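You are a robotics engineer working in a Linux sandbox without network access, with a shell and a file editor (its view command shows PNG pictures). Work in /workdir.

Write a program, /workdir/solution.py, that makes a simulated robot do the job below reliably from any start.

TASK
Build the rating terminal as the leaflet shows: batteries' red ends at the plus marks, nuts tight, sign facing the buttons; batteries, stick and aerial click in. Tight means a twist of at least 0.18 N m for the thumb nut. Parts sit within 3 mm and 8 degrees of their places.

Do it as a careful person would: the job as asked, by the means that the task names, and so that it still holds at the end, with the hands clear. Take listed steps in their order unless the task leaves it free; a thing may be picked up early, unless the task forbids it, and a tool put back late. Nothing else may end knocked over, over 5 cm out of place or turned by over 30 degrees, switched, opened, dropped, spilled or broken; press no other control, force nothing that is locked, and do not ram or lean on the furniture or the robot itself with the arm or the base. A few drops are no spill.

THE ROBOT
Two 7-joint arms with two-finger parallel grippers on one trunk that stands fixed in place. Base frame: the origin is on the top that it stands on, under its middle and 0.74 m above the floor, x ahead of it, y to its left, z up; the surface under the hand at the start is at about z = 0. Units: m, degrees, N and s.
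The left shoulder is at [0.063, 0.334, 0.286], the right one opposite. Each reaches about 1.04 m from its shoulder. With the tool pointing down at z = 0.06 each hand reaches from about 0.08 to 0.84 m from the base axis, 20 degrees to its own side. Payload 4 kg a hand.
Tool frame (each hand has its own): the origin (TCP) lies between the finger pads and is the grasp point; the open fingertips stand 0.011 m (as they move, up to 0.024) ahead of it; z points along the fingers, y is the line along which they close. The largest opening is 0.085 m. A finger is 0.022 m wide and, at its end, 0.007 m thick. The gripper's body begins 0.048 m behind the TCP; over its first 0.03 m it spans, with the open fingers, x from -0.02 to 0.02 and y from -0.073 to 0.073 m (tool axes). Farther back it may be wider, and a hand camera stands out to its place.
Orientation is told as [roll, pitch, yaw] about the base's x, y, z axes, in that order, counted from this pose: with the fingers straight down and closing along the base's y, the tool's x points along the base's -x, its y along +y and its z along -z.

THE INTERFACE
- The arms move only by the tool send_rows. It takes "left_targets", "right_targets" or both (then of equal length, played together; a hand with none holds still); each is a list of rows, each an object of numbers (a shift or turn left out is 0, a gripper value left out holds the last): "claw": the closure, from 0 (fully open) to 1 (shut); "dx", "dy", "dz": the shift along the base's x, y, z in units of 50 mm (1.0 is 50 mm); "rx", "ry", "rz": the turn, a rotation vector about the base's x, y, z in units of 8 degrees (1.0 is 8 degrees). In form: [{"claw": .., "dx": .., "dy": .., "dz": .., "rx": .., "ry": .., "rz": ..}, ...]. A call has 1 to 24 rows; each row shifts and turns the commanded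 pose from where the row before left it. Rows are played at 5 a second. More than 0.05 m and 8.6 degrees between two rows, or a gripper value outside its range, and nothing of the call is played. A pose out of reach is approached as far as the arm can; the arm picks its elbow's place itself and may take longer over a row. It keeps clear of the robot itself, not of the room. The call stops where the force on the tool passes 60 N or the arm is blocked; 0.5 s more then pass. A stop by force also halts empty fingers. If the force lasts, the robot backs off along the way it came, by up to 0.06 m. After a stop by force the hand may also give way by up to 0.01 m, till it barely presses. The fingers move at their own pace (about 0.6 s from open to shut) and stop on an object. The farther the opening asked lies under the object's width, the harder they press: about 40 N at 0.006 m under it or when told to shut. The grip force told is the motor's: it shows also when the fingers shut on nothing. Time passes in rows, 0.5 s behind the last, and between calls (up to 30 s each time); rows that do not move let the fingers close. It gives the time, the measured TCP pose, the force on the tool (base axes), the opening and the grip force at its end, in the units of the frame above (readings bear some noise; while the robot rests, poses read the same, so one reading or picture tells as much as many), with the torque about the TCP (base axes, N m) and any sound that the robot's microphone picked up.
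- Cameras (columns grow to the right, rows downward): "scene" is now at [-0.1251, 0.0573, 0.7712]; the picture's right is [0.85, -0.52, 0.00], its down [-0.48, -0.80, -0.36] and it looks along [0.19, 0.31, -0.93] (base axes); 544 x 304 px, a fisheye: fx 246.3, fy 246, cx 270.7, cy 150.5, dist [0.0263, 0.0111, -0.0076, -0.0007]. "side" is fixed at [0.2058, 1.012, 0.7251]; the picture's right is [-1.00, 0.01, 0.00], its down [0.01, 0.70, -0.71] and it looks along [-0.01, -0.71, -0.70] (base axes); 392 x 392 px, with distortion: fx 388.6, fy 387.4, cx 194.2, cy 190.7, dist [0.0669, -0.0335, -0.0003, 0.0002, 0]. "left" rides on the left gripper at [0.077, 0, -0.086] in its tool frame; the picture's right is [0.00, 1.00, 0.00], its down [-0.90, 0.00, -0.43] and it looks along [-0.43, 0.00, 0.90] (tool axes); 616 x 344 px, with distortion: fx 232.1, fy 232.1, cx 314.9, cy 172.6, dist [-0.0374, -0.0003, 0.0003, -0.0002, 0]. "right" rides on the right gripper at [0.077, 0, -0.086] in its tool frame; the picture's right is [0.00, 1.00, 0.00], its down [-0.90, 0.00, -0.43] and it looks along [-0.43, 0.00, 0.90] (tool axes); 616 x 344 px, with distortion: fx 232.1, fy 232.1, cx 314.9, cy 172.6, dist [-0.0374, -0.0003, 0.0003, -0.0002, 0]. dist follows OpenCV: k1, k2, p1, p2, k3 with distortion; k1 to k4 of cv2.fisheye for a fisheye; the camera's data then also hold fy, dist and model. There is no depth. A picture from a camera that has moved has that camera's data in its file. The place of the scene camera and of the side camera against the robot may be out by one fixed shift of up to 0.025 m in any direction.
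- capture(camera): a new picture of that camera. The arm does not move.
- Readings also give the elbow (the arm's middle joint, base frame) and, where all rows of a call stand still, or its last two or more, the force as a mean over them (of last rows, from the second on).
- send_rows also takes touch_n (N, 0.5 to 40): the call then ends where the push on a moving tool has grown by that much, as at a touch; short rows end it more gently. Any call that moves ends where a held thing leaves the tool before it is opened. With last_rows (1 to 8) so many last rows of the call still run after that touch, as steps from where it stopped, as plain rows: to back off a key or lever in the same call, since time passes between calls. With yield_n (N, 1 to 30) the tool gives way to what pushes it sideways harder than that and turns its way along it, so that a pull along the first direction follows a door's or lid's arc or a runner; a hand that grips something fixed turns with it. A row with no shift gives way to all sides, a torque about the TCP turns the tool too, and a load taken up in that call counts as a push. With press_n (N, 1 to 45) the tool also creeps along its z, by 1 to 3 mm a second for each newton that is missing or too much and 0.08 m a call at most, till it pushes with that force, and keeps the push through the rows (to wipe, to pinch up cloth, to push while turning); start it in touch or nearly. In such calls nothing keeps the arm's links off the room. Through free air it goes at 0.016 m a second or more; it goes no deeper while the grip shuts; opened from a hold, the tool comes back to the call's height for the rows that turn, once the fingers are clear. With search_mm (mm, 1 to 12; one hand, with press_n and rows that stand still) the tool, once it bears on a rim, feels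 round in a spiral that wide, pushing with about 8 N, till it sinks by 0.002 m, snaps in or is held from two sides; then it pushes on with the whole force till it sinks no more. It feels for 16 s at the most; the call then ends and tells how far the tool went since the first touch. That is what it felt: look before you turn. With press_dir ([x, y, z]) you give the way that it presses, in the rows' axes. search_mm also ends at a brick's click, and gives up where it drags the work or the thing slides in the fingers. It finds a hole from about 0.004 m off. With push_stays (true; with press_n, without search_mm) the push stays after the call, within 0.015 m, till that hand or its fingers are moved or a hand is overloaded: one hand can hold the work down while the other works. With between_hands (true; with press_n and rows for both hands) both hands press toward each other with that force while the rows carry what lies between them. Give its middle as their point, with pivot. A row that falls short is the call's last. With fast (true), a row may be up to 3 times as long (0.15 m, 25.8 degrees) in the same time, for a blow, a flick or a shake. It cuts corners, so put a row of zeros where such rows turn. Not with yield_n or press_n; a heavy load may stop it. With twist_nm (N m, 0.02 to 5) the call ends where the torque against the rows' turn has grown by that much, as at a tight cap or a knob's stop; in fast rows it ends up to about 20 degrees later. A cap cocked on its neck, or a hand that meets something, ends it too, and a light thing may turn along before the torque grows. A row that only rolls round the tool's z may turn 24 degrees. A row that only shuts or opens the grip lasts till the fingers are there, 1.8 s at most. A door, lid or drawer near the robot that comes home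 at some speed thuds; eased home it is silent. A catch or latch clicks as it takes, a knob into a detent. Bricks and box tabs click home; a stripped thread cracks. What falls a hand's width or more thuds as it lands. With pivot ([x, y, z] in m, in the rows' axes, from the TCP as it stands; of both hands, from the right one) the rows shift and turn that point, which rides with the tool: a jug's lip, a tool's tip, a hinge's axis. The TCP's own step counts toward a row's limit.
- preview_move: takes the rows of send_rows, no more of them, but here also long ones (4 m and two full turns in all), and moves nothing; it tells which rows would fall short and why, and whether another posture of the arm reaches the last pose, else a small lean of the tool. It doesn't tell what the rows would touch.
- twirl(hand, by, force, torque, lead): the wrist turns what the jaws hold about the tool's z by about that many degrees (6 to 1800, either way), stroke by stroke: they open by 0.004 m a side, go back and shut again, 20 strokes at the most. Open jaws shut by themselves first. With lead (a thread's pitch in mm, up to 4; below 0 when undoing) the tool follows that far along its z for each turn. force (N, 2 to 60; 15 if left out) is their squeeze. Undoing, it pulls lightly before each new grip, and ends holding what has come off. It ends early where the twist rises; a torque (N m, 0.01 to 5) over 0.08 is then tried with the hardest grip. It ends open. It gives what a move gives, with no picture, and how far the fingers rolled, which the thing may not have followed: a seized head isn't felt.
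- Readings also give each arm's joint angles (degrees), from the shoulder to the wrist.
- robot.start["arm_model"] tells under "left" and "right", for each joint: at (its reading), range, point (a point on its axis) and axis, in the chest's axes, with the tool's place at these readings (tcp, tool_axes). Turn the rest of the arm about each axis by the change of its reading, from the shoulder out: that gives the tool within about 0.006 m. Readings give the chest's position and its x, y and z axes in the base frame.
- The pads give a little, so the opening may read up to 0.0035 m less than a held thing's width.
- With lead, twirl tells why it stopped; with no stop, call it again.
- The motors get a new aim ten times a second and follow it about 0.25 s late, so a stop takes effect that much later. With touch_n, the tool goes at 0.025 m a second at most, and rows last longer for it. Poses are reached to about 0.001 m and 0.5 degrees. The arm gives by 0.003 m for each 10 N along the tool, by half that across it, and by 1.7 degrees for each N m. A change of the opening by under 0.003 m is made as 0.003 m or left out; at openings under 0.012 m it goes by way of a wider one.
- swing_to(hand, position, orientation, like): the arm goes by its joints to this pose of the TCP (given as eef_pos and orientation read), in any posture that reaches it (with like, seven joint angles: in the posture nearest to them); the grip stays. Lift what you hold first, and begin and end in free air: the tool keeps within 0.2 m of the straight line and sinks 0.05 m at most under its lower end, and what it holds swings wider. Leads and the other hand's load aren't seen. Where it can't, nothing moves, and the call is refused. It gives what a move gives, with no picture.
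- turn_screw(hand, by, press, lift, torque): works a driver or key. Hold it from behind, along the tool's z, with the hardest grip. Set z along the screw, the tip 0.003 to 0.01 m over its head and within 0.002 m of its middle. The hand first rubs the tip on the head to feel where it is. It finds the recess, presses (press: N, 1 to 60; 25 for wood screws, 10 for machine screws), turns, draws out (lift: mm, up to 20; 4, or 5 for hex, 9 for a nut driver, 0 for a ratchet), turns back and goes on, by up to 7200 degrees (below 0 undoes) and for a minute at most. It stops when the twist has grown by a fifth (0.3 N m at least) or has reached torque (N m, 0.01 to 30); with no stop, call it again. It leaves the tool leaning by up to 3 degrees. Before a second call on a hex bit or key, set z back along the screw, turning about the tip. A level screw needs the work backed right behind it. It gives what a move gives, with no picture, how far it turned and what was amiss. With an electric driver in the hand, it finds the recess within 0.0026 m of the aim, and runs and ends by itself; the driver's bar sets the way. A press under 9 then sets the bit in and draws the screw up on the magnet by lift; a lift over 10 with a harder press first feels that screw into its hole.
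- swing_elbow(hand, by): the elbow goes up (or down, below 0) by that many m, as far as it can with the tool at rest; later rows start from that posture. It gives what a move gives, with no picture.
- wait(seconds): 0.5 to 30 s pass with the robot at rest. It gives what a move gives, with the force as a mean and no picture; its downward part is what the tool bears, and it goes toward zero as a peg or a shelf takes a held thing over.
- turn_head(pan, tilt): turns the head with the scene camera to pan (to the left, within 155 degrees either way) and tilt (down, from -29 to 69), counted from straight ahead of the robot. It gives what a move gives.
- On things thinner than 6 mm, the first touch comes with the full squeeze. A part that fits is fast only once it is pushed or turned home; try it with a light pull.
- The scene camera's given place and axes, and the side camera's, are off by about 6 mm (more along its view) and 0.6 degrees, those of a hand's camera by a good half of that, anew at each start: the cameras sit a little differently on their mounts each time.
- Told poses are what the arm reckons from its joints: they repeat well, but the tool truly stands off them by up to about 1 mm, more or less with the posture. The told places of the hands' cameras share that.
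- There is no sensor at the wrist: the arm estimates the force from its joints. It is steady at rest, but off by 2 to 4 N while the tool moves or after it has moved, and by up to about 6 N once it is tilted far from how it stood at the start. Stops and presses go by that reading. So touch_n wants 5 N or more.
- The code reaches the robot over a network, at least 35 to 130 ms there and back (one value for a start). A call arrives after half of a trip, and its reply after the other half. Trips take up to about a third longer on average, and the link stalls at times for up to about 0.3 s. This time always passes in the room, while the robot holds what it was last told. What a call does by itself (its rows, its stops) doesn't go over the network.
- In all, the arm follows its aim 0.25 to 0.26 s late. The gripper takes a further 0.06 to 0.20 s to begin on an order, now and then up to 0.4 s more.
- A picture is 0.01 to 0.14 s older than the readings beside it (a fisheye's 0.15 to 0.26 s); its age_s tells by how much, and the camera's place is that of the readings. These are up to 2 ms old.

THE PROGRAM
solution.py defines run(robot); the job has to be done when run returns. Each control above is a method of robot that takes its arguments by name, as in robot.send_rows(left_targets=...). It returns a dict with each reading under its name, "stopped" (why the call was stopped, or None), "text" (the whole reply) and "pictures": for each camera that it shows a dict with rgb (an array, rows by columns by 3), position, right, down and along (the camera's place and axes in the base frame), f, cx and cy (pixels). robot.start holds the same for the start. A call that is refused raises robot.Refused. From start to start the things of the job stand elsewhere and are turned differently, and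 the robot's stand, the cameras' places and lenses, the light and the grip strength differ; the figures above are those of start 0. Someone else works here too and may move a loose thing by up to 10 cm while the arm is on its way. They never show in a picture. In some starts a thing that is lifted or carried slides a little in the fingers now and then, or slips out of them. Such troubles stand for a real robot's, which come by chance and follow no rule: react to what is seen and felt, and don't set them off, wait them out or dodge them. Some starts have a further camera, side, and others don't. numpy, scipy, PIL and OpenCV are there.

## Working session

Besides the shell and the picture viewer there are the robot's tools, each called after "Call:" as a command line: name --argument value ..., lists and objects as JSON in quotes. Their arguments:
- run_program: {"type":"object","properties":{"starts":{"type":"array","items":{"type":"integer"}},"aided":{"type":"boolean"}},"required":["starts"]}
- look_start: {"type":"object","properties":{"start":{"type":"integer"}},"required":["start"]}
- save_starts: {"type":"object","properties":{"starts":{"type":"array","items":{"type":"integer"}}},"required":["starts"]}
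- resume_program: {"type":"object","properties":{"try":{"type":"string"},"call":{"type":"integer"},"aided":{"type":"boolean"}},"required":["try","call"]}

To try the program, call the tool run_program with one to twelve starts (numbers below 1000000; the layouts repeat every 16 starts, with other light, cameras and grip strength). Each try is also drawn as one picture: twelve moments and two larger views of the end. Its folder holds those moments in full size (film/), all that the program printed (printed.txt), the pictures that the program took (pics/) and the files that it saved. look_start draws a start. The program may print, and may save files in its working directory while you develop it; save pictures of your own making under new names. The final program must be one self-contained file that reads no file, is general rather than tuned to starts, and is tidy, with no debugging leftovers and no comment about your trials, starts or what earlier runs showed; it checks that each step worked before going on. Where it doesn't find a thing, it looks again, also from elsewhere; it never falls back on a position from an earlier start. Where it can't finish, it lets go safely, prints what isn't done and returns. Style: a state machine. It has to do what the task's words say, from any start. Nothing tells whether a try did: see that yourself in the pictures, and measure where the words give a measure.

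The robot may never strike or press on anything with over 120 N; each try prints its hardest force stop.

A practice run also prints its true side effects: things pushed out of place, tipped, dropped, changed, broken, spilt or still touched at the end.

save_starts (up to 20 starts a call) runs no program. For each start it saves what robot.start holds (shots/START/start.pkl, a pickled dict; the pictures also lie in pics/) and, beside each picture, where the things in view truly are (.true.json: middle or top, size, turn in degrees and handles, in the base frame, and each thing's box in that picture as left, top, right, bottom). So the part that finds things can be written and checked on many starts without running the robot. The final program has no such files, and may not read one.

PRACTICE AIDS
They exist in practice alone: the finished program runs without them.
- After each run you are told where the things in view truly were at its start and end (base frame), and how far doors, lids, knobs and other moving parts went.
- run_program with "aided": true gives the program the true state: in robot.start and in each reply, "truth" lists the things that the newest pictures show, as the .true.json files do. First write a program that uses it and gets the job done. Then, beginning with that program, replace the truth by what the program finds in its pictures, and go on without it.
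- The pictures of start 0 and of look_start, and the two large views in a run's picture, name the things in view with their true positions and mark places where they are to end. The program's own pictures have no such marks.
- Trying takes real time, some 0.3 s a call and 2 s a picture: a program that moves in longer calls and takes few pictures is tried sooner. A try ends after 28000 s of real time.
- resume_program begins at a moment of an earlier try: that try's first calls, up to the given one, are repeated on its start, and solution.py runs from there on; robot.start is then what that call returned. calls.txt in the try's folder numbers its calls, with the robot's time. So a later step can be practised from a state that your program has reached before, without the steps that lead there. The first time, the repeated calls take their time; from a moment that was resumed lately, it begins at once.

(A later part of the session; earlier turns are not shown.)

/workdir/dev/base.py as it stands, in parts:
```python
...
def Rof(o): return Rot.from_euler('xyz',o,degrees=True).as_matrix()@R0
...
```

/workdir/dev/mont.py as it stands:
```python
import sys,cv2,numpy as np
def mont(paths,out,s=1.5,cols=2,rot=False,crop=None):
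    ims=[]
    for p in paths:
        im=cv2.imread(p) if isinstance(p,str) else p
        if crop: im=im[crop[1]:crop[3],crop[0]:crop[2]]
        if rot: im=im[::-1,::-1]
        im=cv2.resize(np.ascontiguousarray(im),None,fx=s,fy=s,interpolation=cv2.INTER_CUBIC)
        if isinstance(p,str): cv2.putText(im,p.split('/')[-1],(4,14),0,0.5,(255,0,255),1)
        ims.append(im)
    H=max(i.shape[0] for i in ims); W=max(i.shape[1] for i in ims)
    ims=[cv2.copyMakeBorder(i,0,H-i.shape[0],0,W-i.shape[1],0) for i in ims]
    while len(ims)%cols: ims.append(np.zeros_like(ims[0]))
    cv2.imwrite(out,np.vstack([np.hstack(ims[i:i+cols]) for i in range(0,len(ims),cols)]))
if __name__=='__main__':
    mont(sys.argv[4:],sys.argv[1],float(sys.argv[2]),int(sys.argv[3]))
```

```bash
cd /workdir; python3 - <<'E'
import sys,re,ast; sys.path.insert(0,'dev')
from base import *
from mont import mont
np.set_printoptions(precision=4,suppress=True,linewidth=150)
L=pickle.load(open('runs/004_start0/log.pkl','rb'))
lines=[l for l in open('runs/004_start0/printed.txt') if l.startswith('move')][2:]
lines=lines[:17]+lines[19:]
out=[]
for l,e in zip(lines,L):
    m=re.findall(r'\[[^\]]*\]',l.split('->')[1])
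    p=np.array(ast.literal_eval(m[0]));R=Rof(ast.literal_eval(m[1])); pic=e['pic']
    Rc=np.stack([pic['right'],pic['down'],pic['along']],1)
    M=Rot.from_euler('ZXZ',[-90,25.5,180],degrees=True).as_matrix()
    out.append(str(((pic['position']-Rc@M.T@[0.077,0,-0.0857]-p)*1000).round(1)))
    e['tcp']=p;e['R']=R
print(' '.join(out[:17]));print(' '.join(out[17:]))
pickle.dump(L,open('dev/L004.pkl','wb'))
im=lambda i:L[i]['pic']['rgb'][:,:,::-1].copy()
a=cv2.resize(im(12)[20:140,100:340],None,fx=8,fy=8,interpolation=cv2.INTER_CUBIC)
b=cv2.resize(im(25)[100:190,240:480],None,fx=8,fy=8,interpolation=cv2.INTER_CUBIC)
cv2.imwrite('v/a.png',np.vstack([a,b]))
print(im(12)[25:48,300,1]); print(im(25)[90:108,200,1]); print(im(25)[138:158,340,1])
E
```

```text
[-0.2 -0.5 -0.1] [ 0.1 -0.4 -0.4] [-0.4 -0.6  0.1] [-0.1 -0.7  0. ] [-0.4 -0.6  0.1] [-0.6 -0.4 -0.2] [ 0.  -0.2  0.1] [-0.3 -0.2 -0.4] [-0.2  0.   0.3] [-0.  -0.4 -0.2] [-1.  -0.3  0. ] [-0.5 -0.4  0.4] [-0.4 -0.5  0.1] [-0.2 -0.3  0.1] [ 0.1 -0.7 -0.4] [-0.2 -0.2  0. ] [-0.2 -0.3 -0.2]
[ 0.4 -0.8 -0.7] [ 0.2 -0.8 -0.3] [-0.2 -1.  -1.2] [-0.2 -0.7 -0.3] [-0.1 -0.7 -0.2] [ 0.1 -0.8 -0.3] [ 0.1 -0.7 -0.7] [ 0.2 -0.5 -0.5] [ 0.1 -0.7 -0.4] [-0.1 -0.8 -0.5] [ 0.1 -0.9 -0.8] [-0.4 -0.6 -0.5] [ 0.3 -0.6 -0.8] [ 0.2 -0.7 -0.3] [-0.7 -0.2 -0.6] [ 0.1 -0.6 -0.4]
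[123 121 119 128 149 157 156 154 152 151 152 155 133 115 117 117  90  80  83  88  87  86  89]
[ 57  54  50  45  41  35  30  42 100 158 179 183 187 187 185 184 183 184]
[197 199 201 201 186 140  78  41  38  42  45  47  61 116 173 198 202 202 202 204]
```

View /workdir/v/a.png

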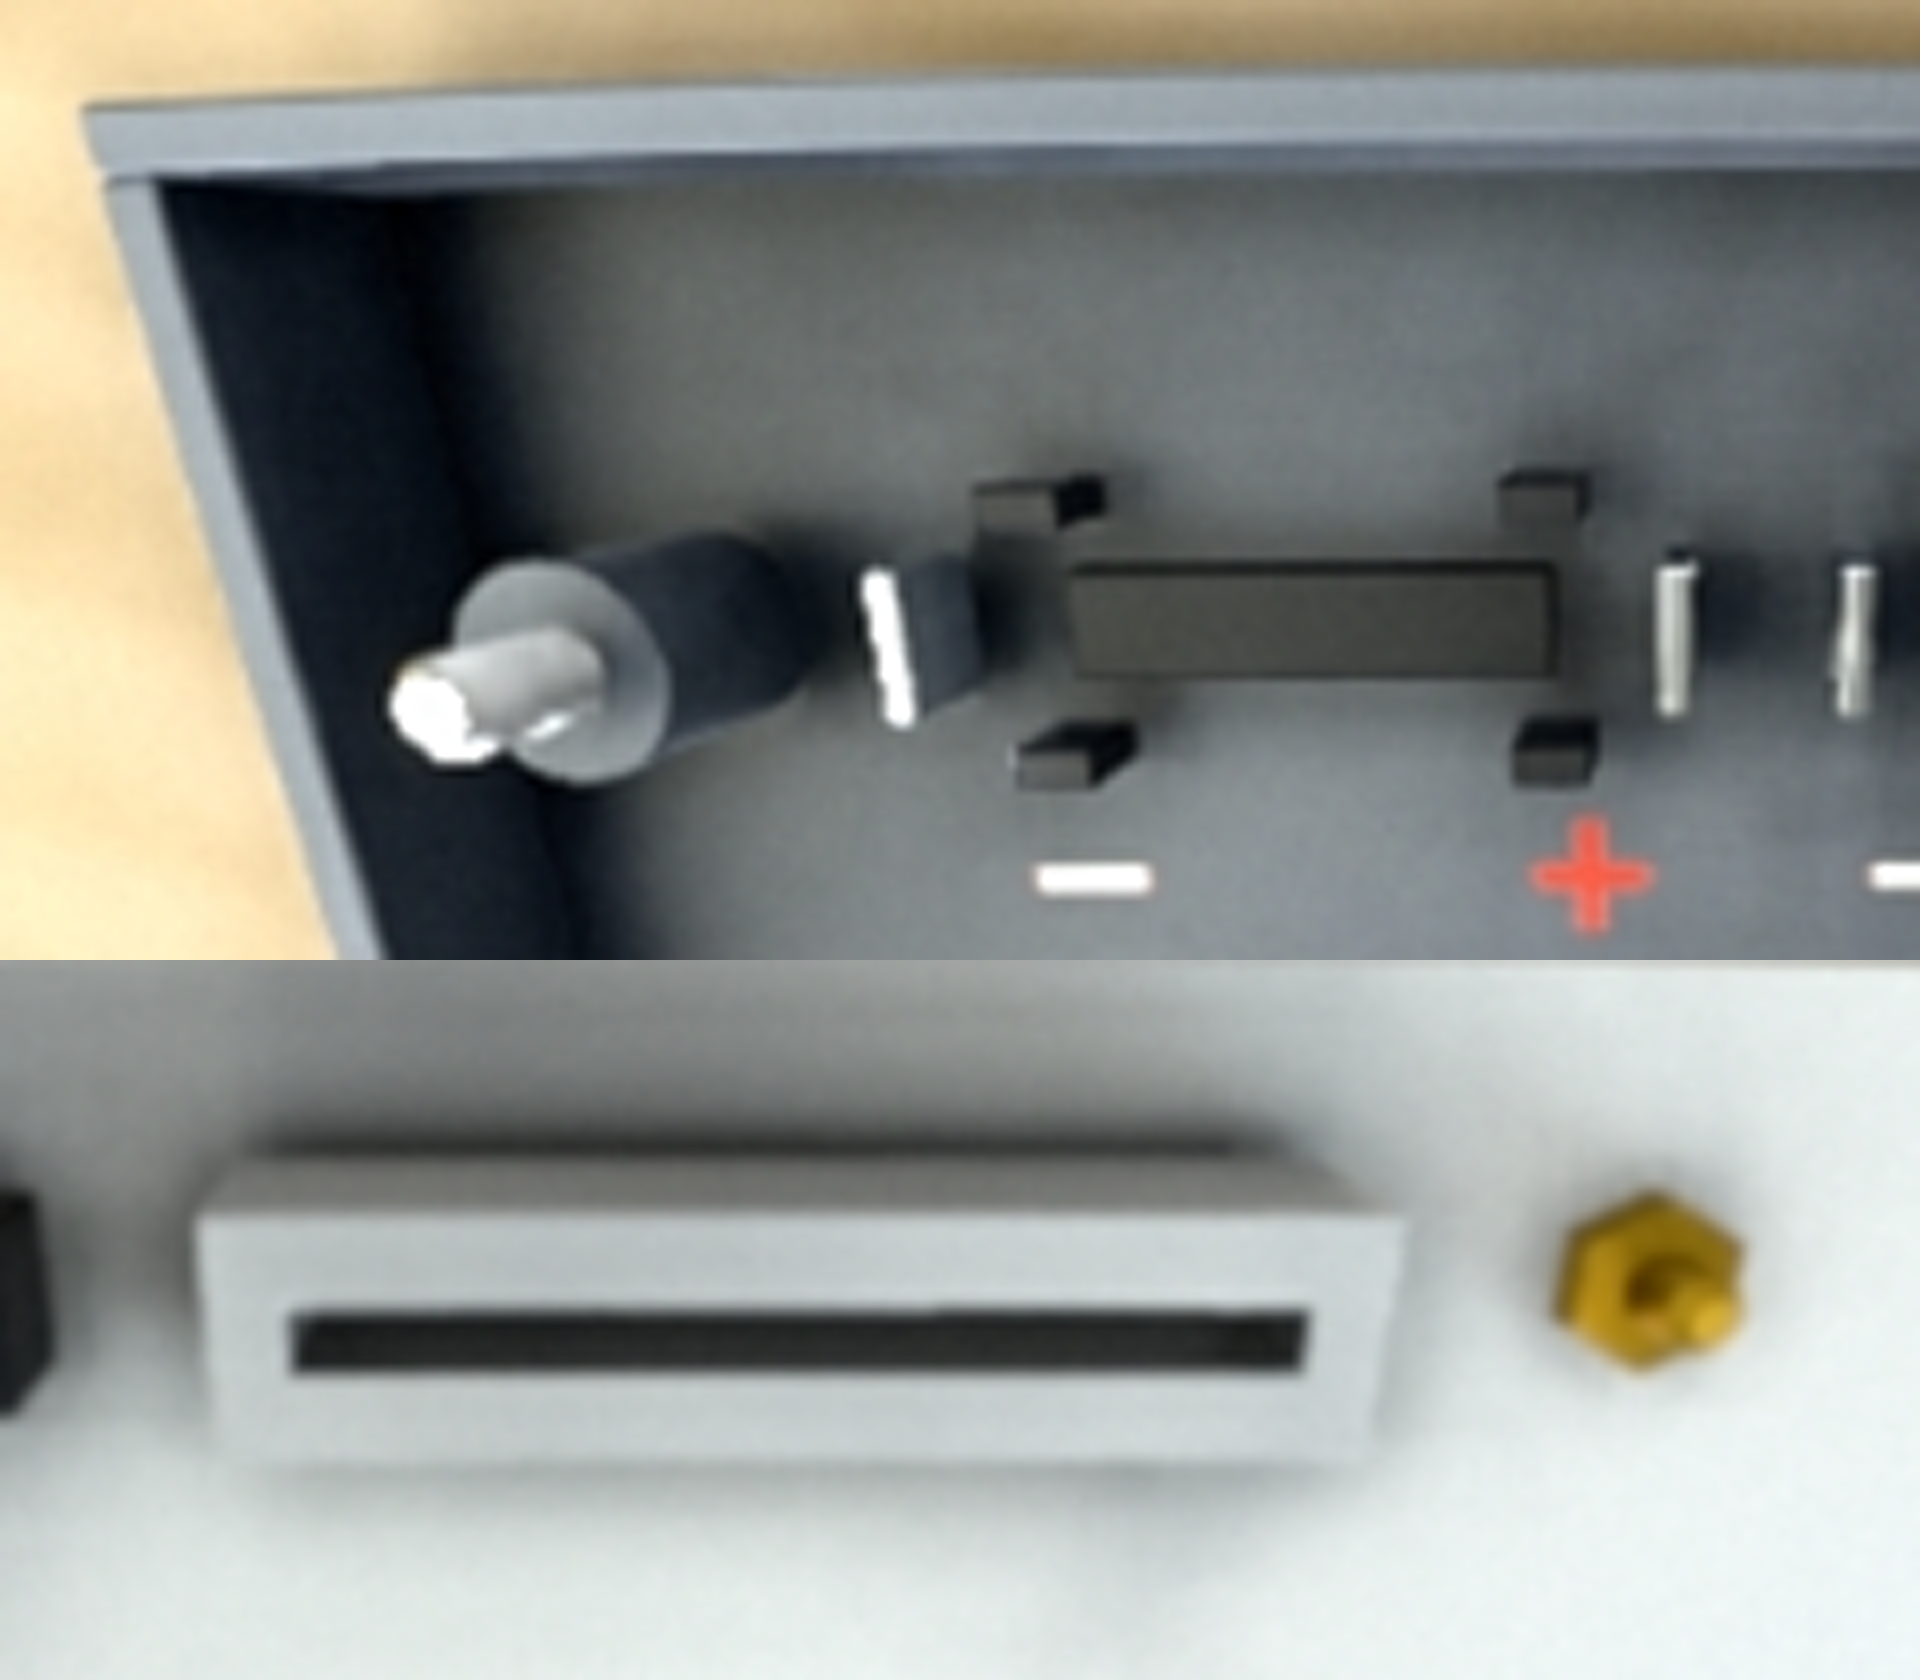

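```bash
mkdir -p /workdir/src; cd /workdir; cat > src/10_geometry.py <<'E'
# --------------------------------------------------------------------------- geometry

MM = 0.001
EX, EY, EZ = np.eye(3)
TOOL_DOWN = np.diag([-1.0, 1.0, -1.0])


def unit(v):
    return np.asarray(v, float) / (np.linalg.norm(v, axis=-1, keepdims=True) + 1e-12)


def length(v):
    return float(np.linalg.norm(v))


def wrap(degrees):
    return (degrees + 180.0) % 360.0 - 180.0


def frame(rotation=None, origin=(0, 0, 0)):
    T = np.eye(4)
    if rotation is not None:
        T[:3, :3] = rotation
    T[:3, 3] = origin
    return T


def shift(x, y, z):
    return frame(None, (x, y, z))


def turn(axis, degrees):
    return frame(cv2.Rodrigues(unit(axis) * np.radians(degrees))[0])


def level(x, y, z, yaw):
    return shift(x, y, z) @ turn(EZ, yaw)


def axes(x, z, origin=(0, 0, 0)):
    """The frame with this z axis whose x axis is nearest to x."""
    z = unit(z)
    y = unit(np.cross(z, x))
    return frame(np.column_stack([np.cross(y, z), y, z]), origin)


def moved(T, step):
    """T shifted by step along the base's axes."""
    return frame(T[:3, :3], T[:3, 3] + step)


def inverse(T):
    return frame(T[:3, :3].T, -T[:3, :3].T @ T[:3, 3])


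def carry(T, points):
    return np.asarray(points, float) @ T[:3, :3].T + T[:3, 3]


def from_twist(v):
    return frame(cv2.Rodrigues(np.array(v[3:6], float))[0], v[:3])


def to_twist(T):
    return np.r_[T[:3, 3], Rotation.from_matrix(T[:3, :3]).as_rotvec()]


def yaw_of(T):
    return float(np.degrees(np.arctan2(T[1, 0], T[0, 0])))


def angle(a, b):
    return float(np.degrees(np.arccos(np.clip(np.dot(unit(a), unit(b)), -1, 1))))


def apart(A, B):
    """Distance (m) and angle (degrees) between two frames."""
    v = to_twist(inverse(A) @ B)
    return length(v[:3]), float(np.degrees(length(v[3:])))


# --------------------------------------------------------------------------- shapes

class Solid:
    """A box, or a cylinder along z, given in mm; bores (x, y, radius) run through it along z.

    edges says which of its edges pictures are matched with: "all", "upper" (not the lower
    face's), "top" (the upper face's only) or None.
    """

    def __init__(self, lo, hi, colour, is_round, edges, bores):
        self.lo, self.hi = np.array(lo, float) * MM, np.array(hi, float) * MM
        self.colour, self.is_round, self.edges = colour, is_round, edges
        self.bores = np.array(bores, float).reshape(-1, 3) * MM
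        self.middle, self.half = (self.lo + self.hi) / 2, (self.hi - self.lo) / 2

    def outline(self, spacing):
        """Points on its edges, and the edges' directions there."""
        parts = []
        heights = [self.hi[2]] + ([self.lo[2]] if self.edges == "all" else [])
        rings = [(x, y, r - 3e-5, z) for x, y, r in self.bores for z in (self.lo[2], self.hi[2])]
        if self.is_round:
            rings += [(*self.middle[:2], self.half[0] + 3e-5, z) for z in heights]
        else:
            for along, across in ((0, 1), (1, 0)):
                for side in (self.lo, self.hi):
                    for z in heights:
                        a = np.array([0, 0, z], float)
                        a[across] = side[across]
                        b = a.copy()
                        a[along], b[along] = self.lo[along], self.hi[along]
                        parts.append(segment(a, b, spacing))
            if self.edges != "top":
                parts += [segment((x, y, self.lo[2]), (x, y, self.hi[2]), spacing)
                          for x in (self.lo[0], self.hi[0]) for y in (self.lo[1], self.hi[1])]
        for x, y, r, z in rings:
            a = np.linspace(0, 2 * np.pi, max(8, int(2 * np.pi * r / spacing + 0.37)), endpoint=False)
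            c, s, o = np.cos(a), np.sin(a), np.zeros(len(a))
            parts.append((np.c_[x + r * c, y + r * s, z + o], np.c_[-s, c, o]))
        return parts

    def flanks(self, eye, spacing):
        """A cylinder's two silhouette lines as seen from eye."""
        r, to_eye = self.half[0] + 3e-5, eye[:2] - self.middle[:2]
        if length(to_eye) < 1.5 * r:
            return []
        bearing, spread = np.arctan2(to_eye[1], to_eye[0]), np.arccos(r / length(to_eye))
        feet = [self.middle[:2] + r * np.array([np.cos(a), np.sin(a)]) for a in (bearing - spread, bearing + spread)]
        return [segment((*f, self.lo[2]), (*f, self.hi[2]), spacing) for f in feet]

    def trace(self, eye, rays):
        """Distance along each ray to the surface (inf for a miss), and the normal there."""
        near, far = (self.lo - eye) / rays, (self.hi - eye) / rays
        near, far = np.minimum(near, far), np.maximum(near, far)
        if self.is_round:
            enter, leave = pierce(eye, rays, self.middle, self.half[0])
            near[:, :2], far[:, :2] = enter[:, None], leave[:, None]
        face, t, end = near.argmax(1), near.max(1), far.min(1)
        t = np.where((t <= end) & (t > 0), t, np.inf)
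        normal = -np.eye(3)[face] * np.sign(rays)
        spot = eye + rays * np.where(np.isfinite(t), t, 0)[:, None]
        if self.is_round:
            normal = np.where((face < 2)[:, None], unit((spot - self.middle) * (1, 1, 0)), normal)
        for bore in self.bores:
            inside = np.flatnonzero(np.isfinite(t) & (np.hypot(*(spot[:, :2] - bore[:2]).T) < bore[2]))
            leave = pierce(eye, rays[inside], bore, bore[2])[1]
            t[inside] = np.where(leave < end[inside], leave, np.inf)
            normal[inside] = unit((bore - eye - rays[inside] * leave[:, None]) * (1, 1, 0))
        return t, normal

    def gap(self, points):
        """Signed distance of points from the solid."""
        q = np.abs(points - self.middle) - self.half
        if self.is_round:
            q = np.stack([np.hypot(*(points[:, :2] - self.middle[:2]).T) - self.half[0], q[:, 2]], 1)
        return np.linalg.norm(np.maximum(q, 0), axis=1) + np.minimum(q.max(1), 0)


def segment(a, b, spacing):
    a, b = np.array(a, float), np.array(b, float)
    n = int(length(b - a) / spacing + 0.37)
    return a + np.outer((np.arange(n) + 0.5) / max(n, 1), b - a), np.tile(unit(b - a), (n, 1))


def pierce(eye, rays, centre, radius):
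    """Where rays enter and leave an endless upright cylinder."""
    o = eye[:2] - centre[:2]
    a, b = (rays[:, :2] ** 2).sum(1) + 1e-18, rays[:, :2] @ o
    disc = b * b - a * (o @ o - radius * radius)
    root = np.sqrt(np.maximum(disc, 0))
    return np.where(disc > 0, (-b - root) / a, np.inf), np.where(disc > 0, (-b + root) / a, -np.inf)


def box(x, y, size_x, size_y, z0, z1, colour, edges="upper", bores=()):
    return Solid((x - size_x / 2, y - size_y / 2, z0), (x + size_x / 2, y + size_y / 2, z1), colour, False, edges, bores)


def rod(x, y, radius, z0, z1, colour, edges="upper", bore=0):
    return Solid((x - radius, y - radius, z0), (x + radius, y + radius, z1), colour, True, edges,
                 [(x, y, bore)] if bore else ())


def patch(x, y, size_x, size_y, z, colour):
    return box(x, y, size_x, size_y, z, z + 0.05, colour, "top")


class Shape:
    def __init__(self, solids):
        self.solids = solids
        self.lo, self.hi = np.min([s.lo for s in solids], 0), np.max([s.hi for s in solids], 0)
        self.middle, self.reach = (self.lo + self.hi) / 2, length(self.hi - self.lo) / 2
        self.outlines = {}

    def outline(self, eye, spacing):
        if spacing not in self.outlines:
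            self.outlines[spacing] = [p for s in self.solids if s.edges for p in s.outline(spacing)]
        parts = self.outlines[spacing] + [p for s in self.solids if s.is_round and s.edges in ("all", "upper")
                                          for p in s.flanks(eye, spacing)]
        return np.concatenate([p[0] for p in parts]), np.concatenate([p[1] for p in parts])

    def gap(self, points):
        return np.min([s.gap(points) for s in self.solids], 0)


def aimed_at(eye, rays, centre, radius):
    """Indices of the unit rays that pass through a ball."""
    to_centre = centre - eye
    far = to_centre @ to_centre - radius * radius
    return np.arange(len(rays)) if far <= 0 else np.flatnonzero(rays @ to_centre > np.sqrt(far))


def cast(bodies, eye, rays):
    """Distance, shaded colour and body index (-1: the table) that unit rays from eye meet."""
    depth = np.where(rays[:, 2] < -1e-6, eye[2] / np.maximum(-rays[:, 2], 1e-6), 9.0)
    colour, owner = np.tile(np.array(WOOD, float), (len(rays), 1)), np.full(len(rays), -1)
    for index, (shape, T) in enumerate(bodies):
        near = aimed_at(eye, rays, carry(T, shape.middle), shape.reach)
        if not len(near):
            continue
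        local_eye, local = (eye - T[:3, 3]) @ T[:3, :3], rays[near] @ T[:3, :3] + 1e-12
        for solid in shape.solids:
            some = aimed_at(local_eye, local, solid.middle, length(solid.half))
            if not len(some):
                continue
            t, normal = solid.trace(local_eye, local[some])
            first = t < depth[near[some]]
            hit = near[some[first]]
            depth[hit], owner[hit] = t[first], index
            colour[hit] = np.outer(0.62 + 0.38 * (normal[first] @ T[2, :3]), solid.colour)
    return depth, colour, owner
E
cat > src/20_vision.py <<'E'
# --------------------------------------------------------------------------- pictures

class View:
    """A hand camera's picture, with the tool's pose and the grip's opening at that moment."""

    def __init__(self, picture, mount, width):
        self.rgb = picture["rgb"].astype(np.float32)
        self.f = np.array([picture["f"], picture.get("fy", picture["f"])])
        self.centre = np.array([picture["cx"], picture["cy"]])
        self.dist = np.r_[picture.get("dist", []), np.zeros(5)][:5]
        told = np.column_stack([picture["right"], picture["down"], picture["along"]])
        self.tool = frame(Rotation.from_matrix(told).as_matrix(), picture["position"]) @ inverse(NOMINAL_MOUNT)
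        self.mount, self.width = mount, width

    @property
    def camera(self):
        return self.tool @ self.mount

    @property
    def eye(self):
        return self.camera[:3, 3]

    def warp(self, xy):
        k1, k2, p1, p2, k3 = self.dist
        x, y = xy[..., 0], xy[..., 1]
        rr = np.minimum(x * x + y * y, 4.0)
        gain = 1 + rr * (k1 + rr * (k2 + rr * k3))
        return np.stack([x * gain + 2 * p1 * x * y + p2 * (rr + 2 * x * x),
                         y * gain + p1 * (rr + 2 * y * y) + 2 * p2 * x * y], -1)

    def project(self, points):
        q = carry(inverse(self.camera), points)
        pixels = self.warp(q[..., :2] / np.maximum(q[..., 2:], 1e-4)) * self.f + self.centre
        return np.where(q[..., 2:] > 0.01, pixels, -1e3)

    def rays(self, pixels):
        target = (np.asarray(pixels, float) - self.centre) / self.f
        xy = target.copy()
        for _ in range(7):
            xy += target - self.warp(xy)
        return unit(np.concatenate([xy, np.ones_like(xy[..., :1])], -1)) @ self.camera[:3, :3].T

    def on_plane(self, pixels, z):
        rays = self.rays(pixels)
        return self.eye + rays * ((z - self.eye[2]) / np.minimum(rays[..., 2:], -1e-3))

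    def inside(self, pixels, margin):
        return np.all((pixels > margin) & (pixels < np.array(self.rgb.shape[1::-1]) - 1 - margin), -1)

    def sample(self, pixels):
        pixels = np.asarray(pixels, np.float32)
        return cv2.remap(self.rgb, pixels[..., 0], pixels[..., 1], cv2.INTER_CUBIC, borderMode=cv2.BORDER_REPLICATE)


class Edges:
    """The edges of a body that a view should show, and where the picture has them."""

    SIDES = np.array([-2.2, -0.6, 0.6, 2.2])

    def __init__(self, view, shape, T, others):
        self.view = view
        eye = carry(inverse(T), view.eye)
        spacing = 2.0 ** np.round(np.log2(length(eye - shape.middle) * shape.reach ** 0.33 * 0.032))
        points, tangents = shape.outline(eye, spacing)
        world = carry(T, points)
        pixels = view.project(world)
        along = view.project(world + 1e-4 * tangents @ T[:3, :3].T) - pixels
        sight = length_rows(world - view.eye)
        keep = np.flatnonzero(view.inside(pixels, 4) & (length_rows(along) * sight > 0.25e-4 * view.f[0]))
        bodies = [(shape, T)] + others
        keep = keep[cast(bodies, view.eye, unit(world[keep] - view.eye))[0] > sight[keep] - 0.4 * MM]
        normals = unit(along[keep]) @ np.array([[0, 1.0], [-1, 0]])
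        beside = pixels[keep, None] + self.SIDES[:, None] * normals[:, None]
        _, colours, owners = cast(bodies, view.eye, view.rays(beside.reshape(-1, 2)))
        colours, owners = colours.reshape(-1, 4, 3), owners.reshape(-1, 4)
        step = colours[:, 2] - colours[:, 1]
        clutter = length_rows(colours[:, 0] - colours[:, 1]) + length_rows(colours[:, 3] - colours[:, 2])
        by_hand = np.isin(owners, [i for i, body in enumerate(bodies) if body[0].solids[0].colour is UNSEEN]).any(1)
        good = (length_rows(step) > 22) & (clutter < 0.4 * length_rows(step)) & ~by_hand
        self.index = keep[good]
        self.points, self.normals, self.step = points[self.index], normals[good], step[good]
        self.found, self.strength = np.zeros((len(self.points), 2)), np.zeros(len(self.points))

    def seek(self, T, span):
        """Looks up to span pixels to either side of each edge for the matching step in colour."""
        if not len(self.points):
            return
        offsets = np.arange(-span - 2.5, span + 2.6, 0.5)
        pixels = self.view.project(carry(T, self.points))
        line = pixels[:, None] + offsets[:, None] * self.normals[:, None]
        along = 0.8 * self.normals[:, None, ::-1] * (1, -1)
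        profile = (self.view.sample(line - along) + self.view.sample(line + along)) / 2
        slope = gaussian_filter1d(profile, 1.3, axis=1, order=1)[:, 3:-3] * 2
        offsets, size = offsets[3:-3], np.linalg.norm(slope, axis=2)
        agree = np.clip(0.35 + np.einsum("nkc,nc->nk", slope, unit(self.step)) / (size + 1e-6), 0, 1)
        peak = np.zeros(size.shape, bool)
        peak[:, 1:-1] = (size[:, 1:-1] >= size[:, :-2]) & (size[:, 1:-1] > size[:, 2:])
        score = np.sqrt(size) * agree * peak * np.exp(-0.5 * (offsets / (0.9 * span)) ** 2)
        rows, best = np.arange(len(size)), np.clip(score.argmax(1), 1, size.shape[1] - 2)
        a, b, c = (size[rows, best + k] for k in (-1, 0, 1))
        offset = offsets[best] + 0.25 * np.clip((a - c) / np.minimum(a - 2 * b + c, -1e-6), -1, 1)
        self.found = pixels + offset[:, None] * self.normals
        self.strength = np.clip((b - 3.0) / 12.0, 0, 1) * agree[rows, best] * (score[rows, best] > 0)

    def misses(self, T):
        return ((self.view.project(carry(T, self.points)) - self.found) * self.normals).sum(1)

    def weights(self, misses, span):
        return self.strength * np.maximum(1 - (misses / (0.6 * span + 0.3)) ** 2, 0) ** 2

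    def slopes(self, T):
        """How the misses change with a twist of the body about its own axes."""
        world = carry(T, self.points)
        base = self.view.project(world)
        pull = np.stack([((self.view.project(world + 1e-6 * axis) - base) * self.normals).sum(1) / 1e-6
                         for axis in T[:3, :3].T], 1)
        return np.hstack([pull, np.cross(self.points, pull)])


def length_rows(v):
    return np.linalg.norm(v, axis=-1)
E
cat > src/00_head.py <<'E'
"""Builds the rating terminal with two arms and their hand cameras."""

import itertools

import cv2
import numpy as np
from scipy.ndimage import gaussian_filter1d
from scipy.spatial.transform import Rotation


E
cat > dev/lib0.py <<'E'
import glob,pickle,sys
for f in ('00_head','10_geometry','20_vision'): exec(compile(open(f'/workdir/src/{f}.py').read(),f,'exec'))
np.set_printoptions(precision=3,suppress=True,linewidth=160)
WOOD=(200,170,120); UNSEEN=(20,20,20)
NOMINAL_MOUNT=frame(Rotation.from_euler('ZXZ',[-90,25.5,180],degrees=True).as_matrix(),(0.077,0,-0.0857))
def draw(view,items,s=3,crop=None):
    im=cv2.resize(np.clip(view.rgb,0,255).astype(np.uint8)[:,:,::-1],None,fx=s,fy=s,interpolation=cv2.INTER_CUBIC).copy()
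    for px,col in items:
        for p in px:
            if view.inside(p,0): cv2.circle(im,tuple(np.round((p*s+(s-1)/2)*8).astype(int)),6,col,-1,cv2.LINE_AA,3)
    if crop: im=im[crop[1]*s:crop[3]*s,crop[0]*s:crop[2]*s]
    return im
def ortho(view,T,z,xr,yr,res=0.25):
    xs=np.arange(xr[0],xr[1],res);ys=np.arange(yr[1],yr[0],-res)
    X,Y=np.meshgrid(xs,ys)
    im=view.sample(view.project(carry(T,np.stack([X,Y,X*0+z],-1)*MM)))
    im=np.clip(im,0,255).astype(np.uint8)[:,:,::-1].copy()
    for x in range(int(np.ceil(xr[0]/10))*10,int(xr[1]),10):
        i=int(round((x-xr[0])/res)); cv2.line(im,(i,0),(i,8),(255,0,255)); 
        if x%20==0: cv2.putText(im,str(x),(i-10,22),0,0.4,(255,0,255))
        for y in range(int(np.ceil(yr[0]/10))*10,int(yr[1]),10): cv2.circle(im,(i,int(round((yr[1]-y)/res))),1,(255,0,255),-1)
    for y in range(int(np.ceil(yr[0]/10))*10,int(yr[1]),10):
        j=int(round((yr[1]-y)/res)); cv2.putText(im,str(y),(2,j+4),0,0.4,(255,0,255))
    return im
E
cat > dev/ba.py <<'E'
# dev: joint fit of mount, body poses, per-view offsets and shape parameters
from lib0 import *
def bundle(views,build,par,free,T,mount,others=lambda v:[],spans=(8,6,4,3,2,2,1.5,1.5),view_sig=(0.25e-3,0.0006),pose_sig=(1,1,1e-3,2e-3,2e-3,1),fit_mount=True,verbose=True,pstep=1e-3,fit_intr=False,in_hand=False):
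    par=dict(par); dv=[np.zeros(6) for v in views]; T0=T.copy(); M0=mount.copy()
    for v in views:
        if not hasattr(v,'tool0'): v.tool0=v.tool.copy()
    nf=len(free); n=12+nf+6*len(views)+1; bias=0.0
    for span in spans:
        shape=build(par); shapes=[build({**par,k:par[k]+pstep}) for k in free]
        H=np.zeros((n,n)); g=np.zeros(n); stats=[]; E=[]
        for i,v in enumerate(views):
            v.mount=mount; v.tool=v.tool0@from_twist(dv[i])
            e=Edges(v,shape,T,others(v)); e.seek(T,span); E.append(e)
            if len(e.points)<5: stats.append((0,0)); continue
            sg=np.sign(e.step.sum(1))*np.minimum(1,np.abs(e.step.sum(1))/200)
            r=e.misses(T)+bias*sg; w=e.weights(r,span)/0.3**2*0.3
            J=np.zeros((len(r),n)); S=e.slopes(T); J[:,:6]=S; J[:,-1]=sg
            def adj(A):
                R,p=A[:3,:3],A[:3,3]; px=np.array([[0,-p[2],p[1]],[p[2],0,-p[0]],[-p[1],p[0],0]])
                return np.block([[R,px@R],[np.zeros((3,3)),R]])
            J[:,6:12]=-S@adj(inverse(T)@v.camera); J[:,12+nf+6*i:18+nf+6*i]=-S@adj(inverse(T)@v.tool)
            eye=carry(inverse(T),v.eye); sp=list(shape.outlines)[-1] if len(shape.outlines)==1 else 2.0 ** np.round(np.log2(length(eye - shape.middle) * shape.reach ** 0.33 * 0.032))
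            P0=shape.outline(eye,sp)[0]
            for k,s2 in enumerate(shapes):
                P=s2.outline(eye,sp)[0]
                if len(P)==len(P0): J[:,12+k]=((P[e.index]-e.points)*S[:,:3]).sum(1)/pstep
            H+=J.T@(J*w[:,None]); g+=J.T@(w*r); stats.append((np.sqrt((w*r*r).sum()/(w.sum()+1e-9)),(np.abs(r)<0.7).mean()))
        sig=np.r_[pose_sig,[5e-3]*3 if fit_mount else [1e-7]*3,[0.01]*3 if fit_mount else [1e-7]*3,[1.0]*nf,np.tile(np.repeat(view_sig,3),len(views)),0.3]
        cur=np.r_[to_twist(inverse(T0)@T),to_twist(inverse(M0)@mount),np.zeros(nf),np.concatenate(dv),bias]
        H+=np.diag(1/sig**2); g+=cur/sig**2
        d=-np.linalg.solve(H,g); C=np.sqrt(np.diag(np.linalg.inv(H)))
        T=T@from_twist(d[:6]); mount=mount@from_twist(d[6:12]); bias+=d[-1]
        for k,name in enumerate(free): par[name]+=d[12+k]
        dv=[a+d[12+nf+6*i:18+nf+6*i] for i,a in enumerate(dv)]
    for i,v in enumerate(views): v.mount=mount; v.tool=v.tool0@from_twist(dv[i])
    if verbose:
        print('rms/inl',' '.join(f'{a:.2f}/{b:.2f}' for a,b in stats),'bias',round(bias,3))
        print('pose',T[:3,3]*1e3,'rpy',Rotation.from_matrix(T[:3,:3]).as_euler('xyz',degrees=True))
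        print('mount',mount[:3,3]*1e3,np.degrees(to_twist(inverse(NOMINAL_MOUNT)@mount)[3:]),'+-',C[6:9]*1e3,np.degrees(C[9:12]))
        print('view dev rms mm',np.sqrt((np.array(dv)[:,:3]**2).mean(0))*1e3,np.degrees(np.sqrt((np.array(dv)[:,3:]**2).mean(0))))
        print(' '.join(f'{k}={par[k]:.2f}({C[12+i]:.2f})' for i,k in enumerate(free)))
    return par,T,mount,E
E
cd dev; cat > g1.py <<'E'
from ba import *
from mont import mont
L=pickle.load(open('L004.pkl','rb'))
V=[View(l['pic'],NOMINAL_MOUNT,0.085) for l in L]
GREY=(125,135,150)
def case(p):
    w=p['w'];h=p['h']
    return Shape([box(0,s*(70-w/2),270,w,0,h,GREY,'top') for s in(-1,1)]+[box(s*(135-w/2),0,w,140-2*w,0,h,GREY,'top') for s in (-1,1)]+[box(0,0,264,134,0,3,(95,103,115),None)])
hand=Shape([box(0,s*60,34,42,-60,14,UNSEEN,None) for s in (-1,1)])
oth=lambda v:[(hand,v.tool)]
par,T,M,E=bundle(V[:17],case,dict(w=3,h=44),['w'],level(.303,.271,0,-71),NOMINAL_MOUNT,oth)
pickle.dump((T,M,[v.tool for v in V[:17]]),open('case0.pkl','wb'))
cv2.imwrite('../v/a.png',np.vstack([ortho(V[14],T,3,(-145,145),(-75,75),0.16),ortho(V[12],T,3,(-145,145),(0,75),0.16)]))
E
python3 g1.py
```

```text
rms/inl 0.29/0.44 0.28/0.32 0.25/0.61 0.25/0.47 0.37/0.25 0.46/0.25 0.25/0.74 0.30/0.53 0.23/0.33 0.41/0.32 0.32/0.46 0.22/0.56 0.36/0.31 0.27/0.40 0.35/0.10 0.19/0.41 0.42/0.41 bias 0.217
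pose [303.419 270.369  -0.901] rpy [  0.053  -0.031 -70.991]
mount [ 77.9     0.804 -86.875] [-0.504 -0.247  0.034] +- [0.237 0.279 0.336] [0.051 0.064 0.086]
view dev rms mm [0.689 0.581 0.327] [0.02  0.016 0.018]
w=3.31(0.06)
```

View /workdir/v/a.png

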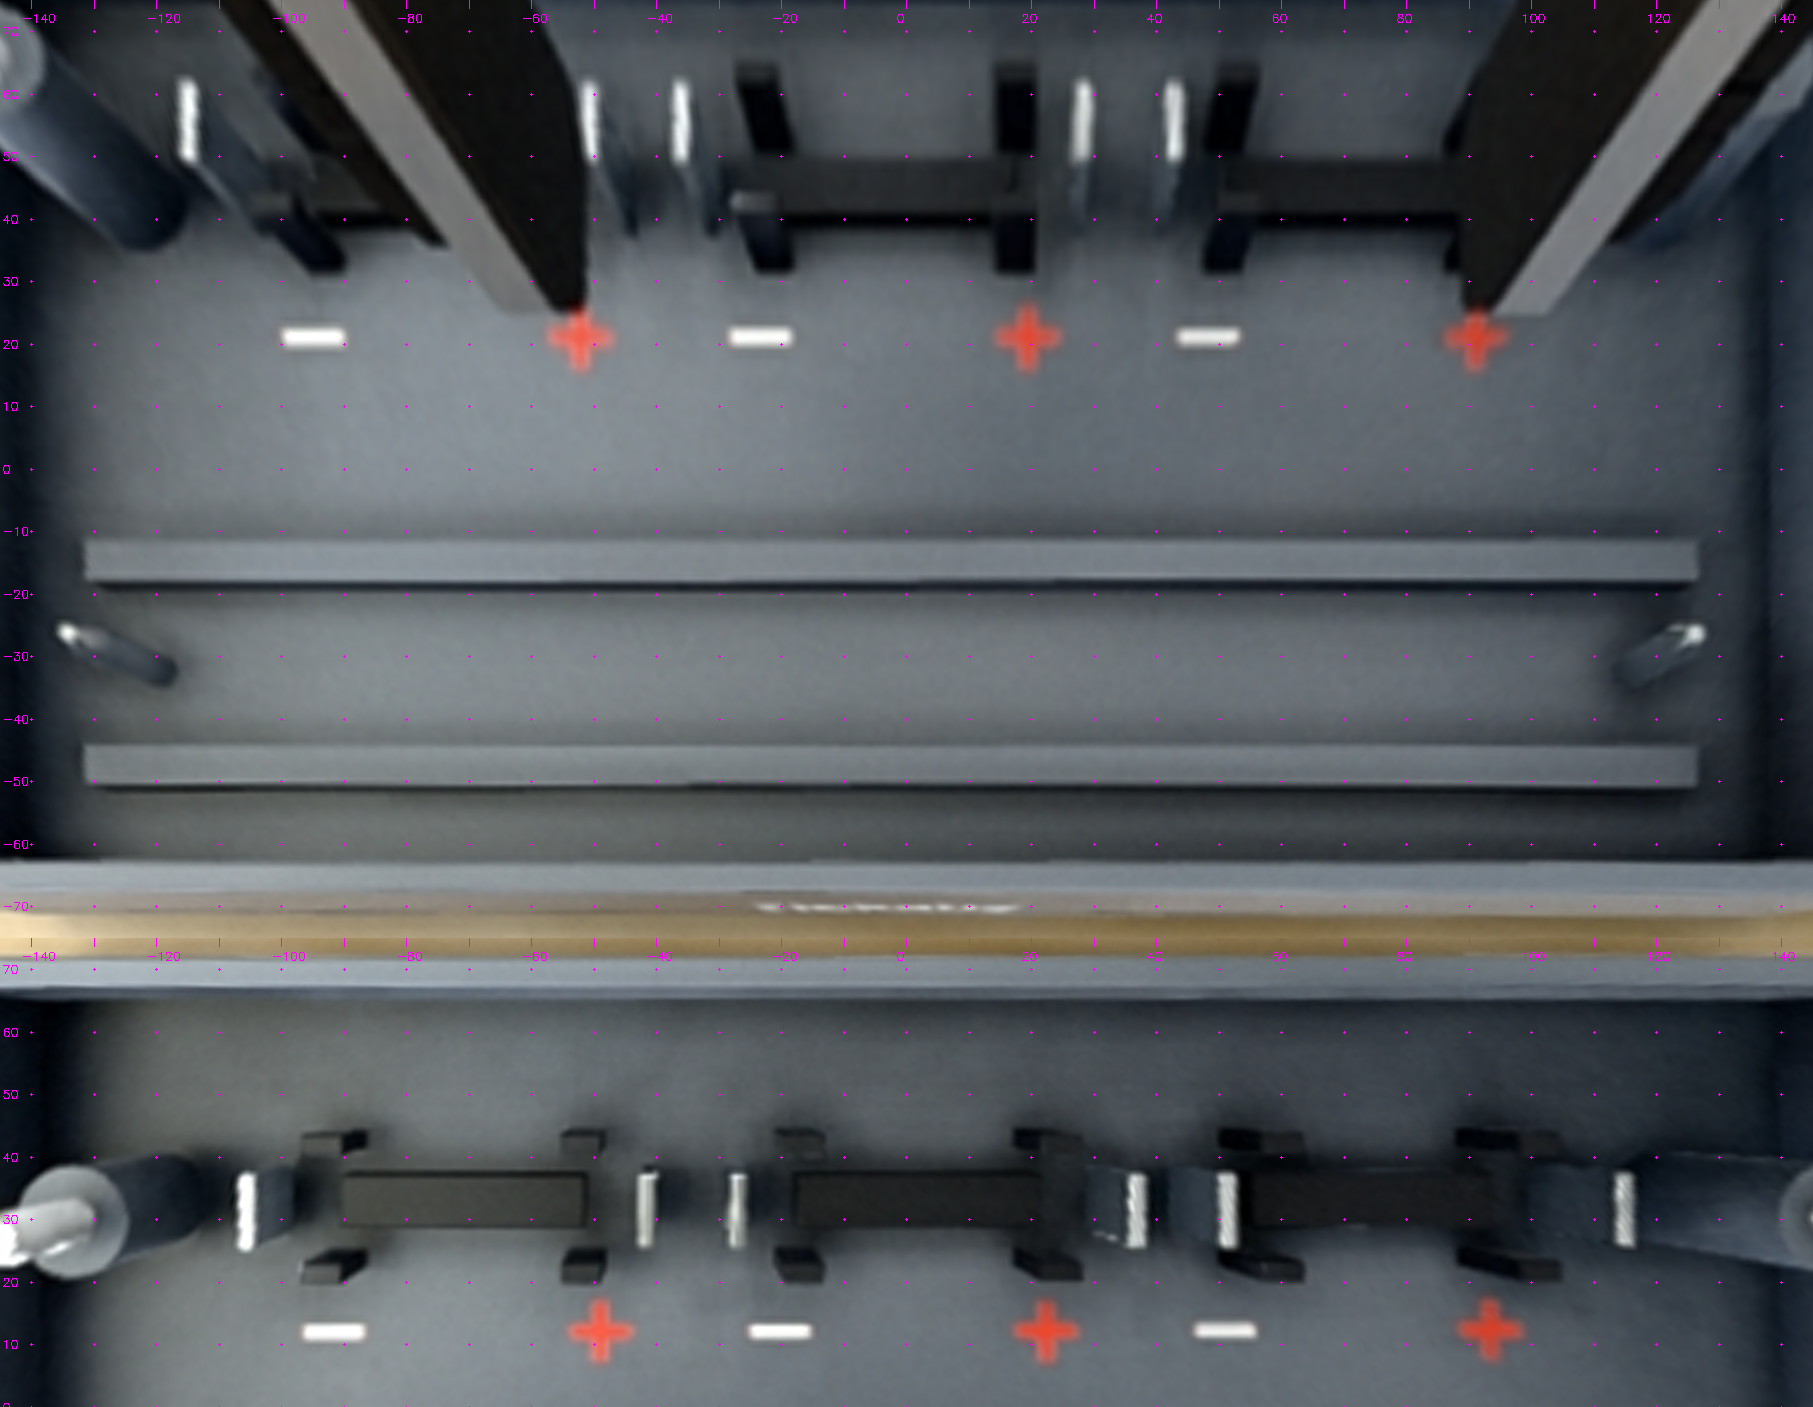

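```bash
cd /workdir/dev; sed -i "s/dict(w=3,h=44),\['w'\]/dict(w=3,h=30),['w','h']/" g1.py; sed -i "s/NOMINAL_MOUNT,oth)/NOMINAL_MOUNT,oth,spans=(12,12,8,8,6,4,3,2,2,1.5,1.5),pose_sig=(1,1,1e-4,1e-4,1e-4,1))/" g1.py; python3 g1.py
```

```text
rms/inl 0.32/0.80 0.37/0.37 0.25/0.74 0.21/0.84 0.23/0.70 0.27/0.84 0.23/0.97 0.22/0.54 0.20/0.78 0.29/0.38 0.27/0.96 0.23/0.95 0.30/0.69 0.32/0.69 0.31/0.72 0.33/0.76 0.29/0.76 bias -0.128
pose [301.811 271.31   -0.001] rpy [ -0.01   -0.003 -71.244]
mount [ 78.887  -0.194 -81.826] [-0.189  0.108  0.465] +- [0.137 0.197 0.305] [0.022 0.037 0.055]
view dev rms mm [1.409 0.669 0.398] [0.06  0.073 0.034]
w=3.50(0.03) h=27.13(0.36)
```

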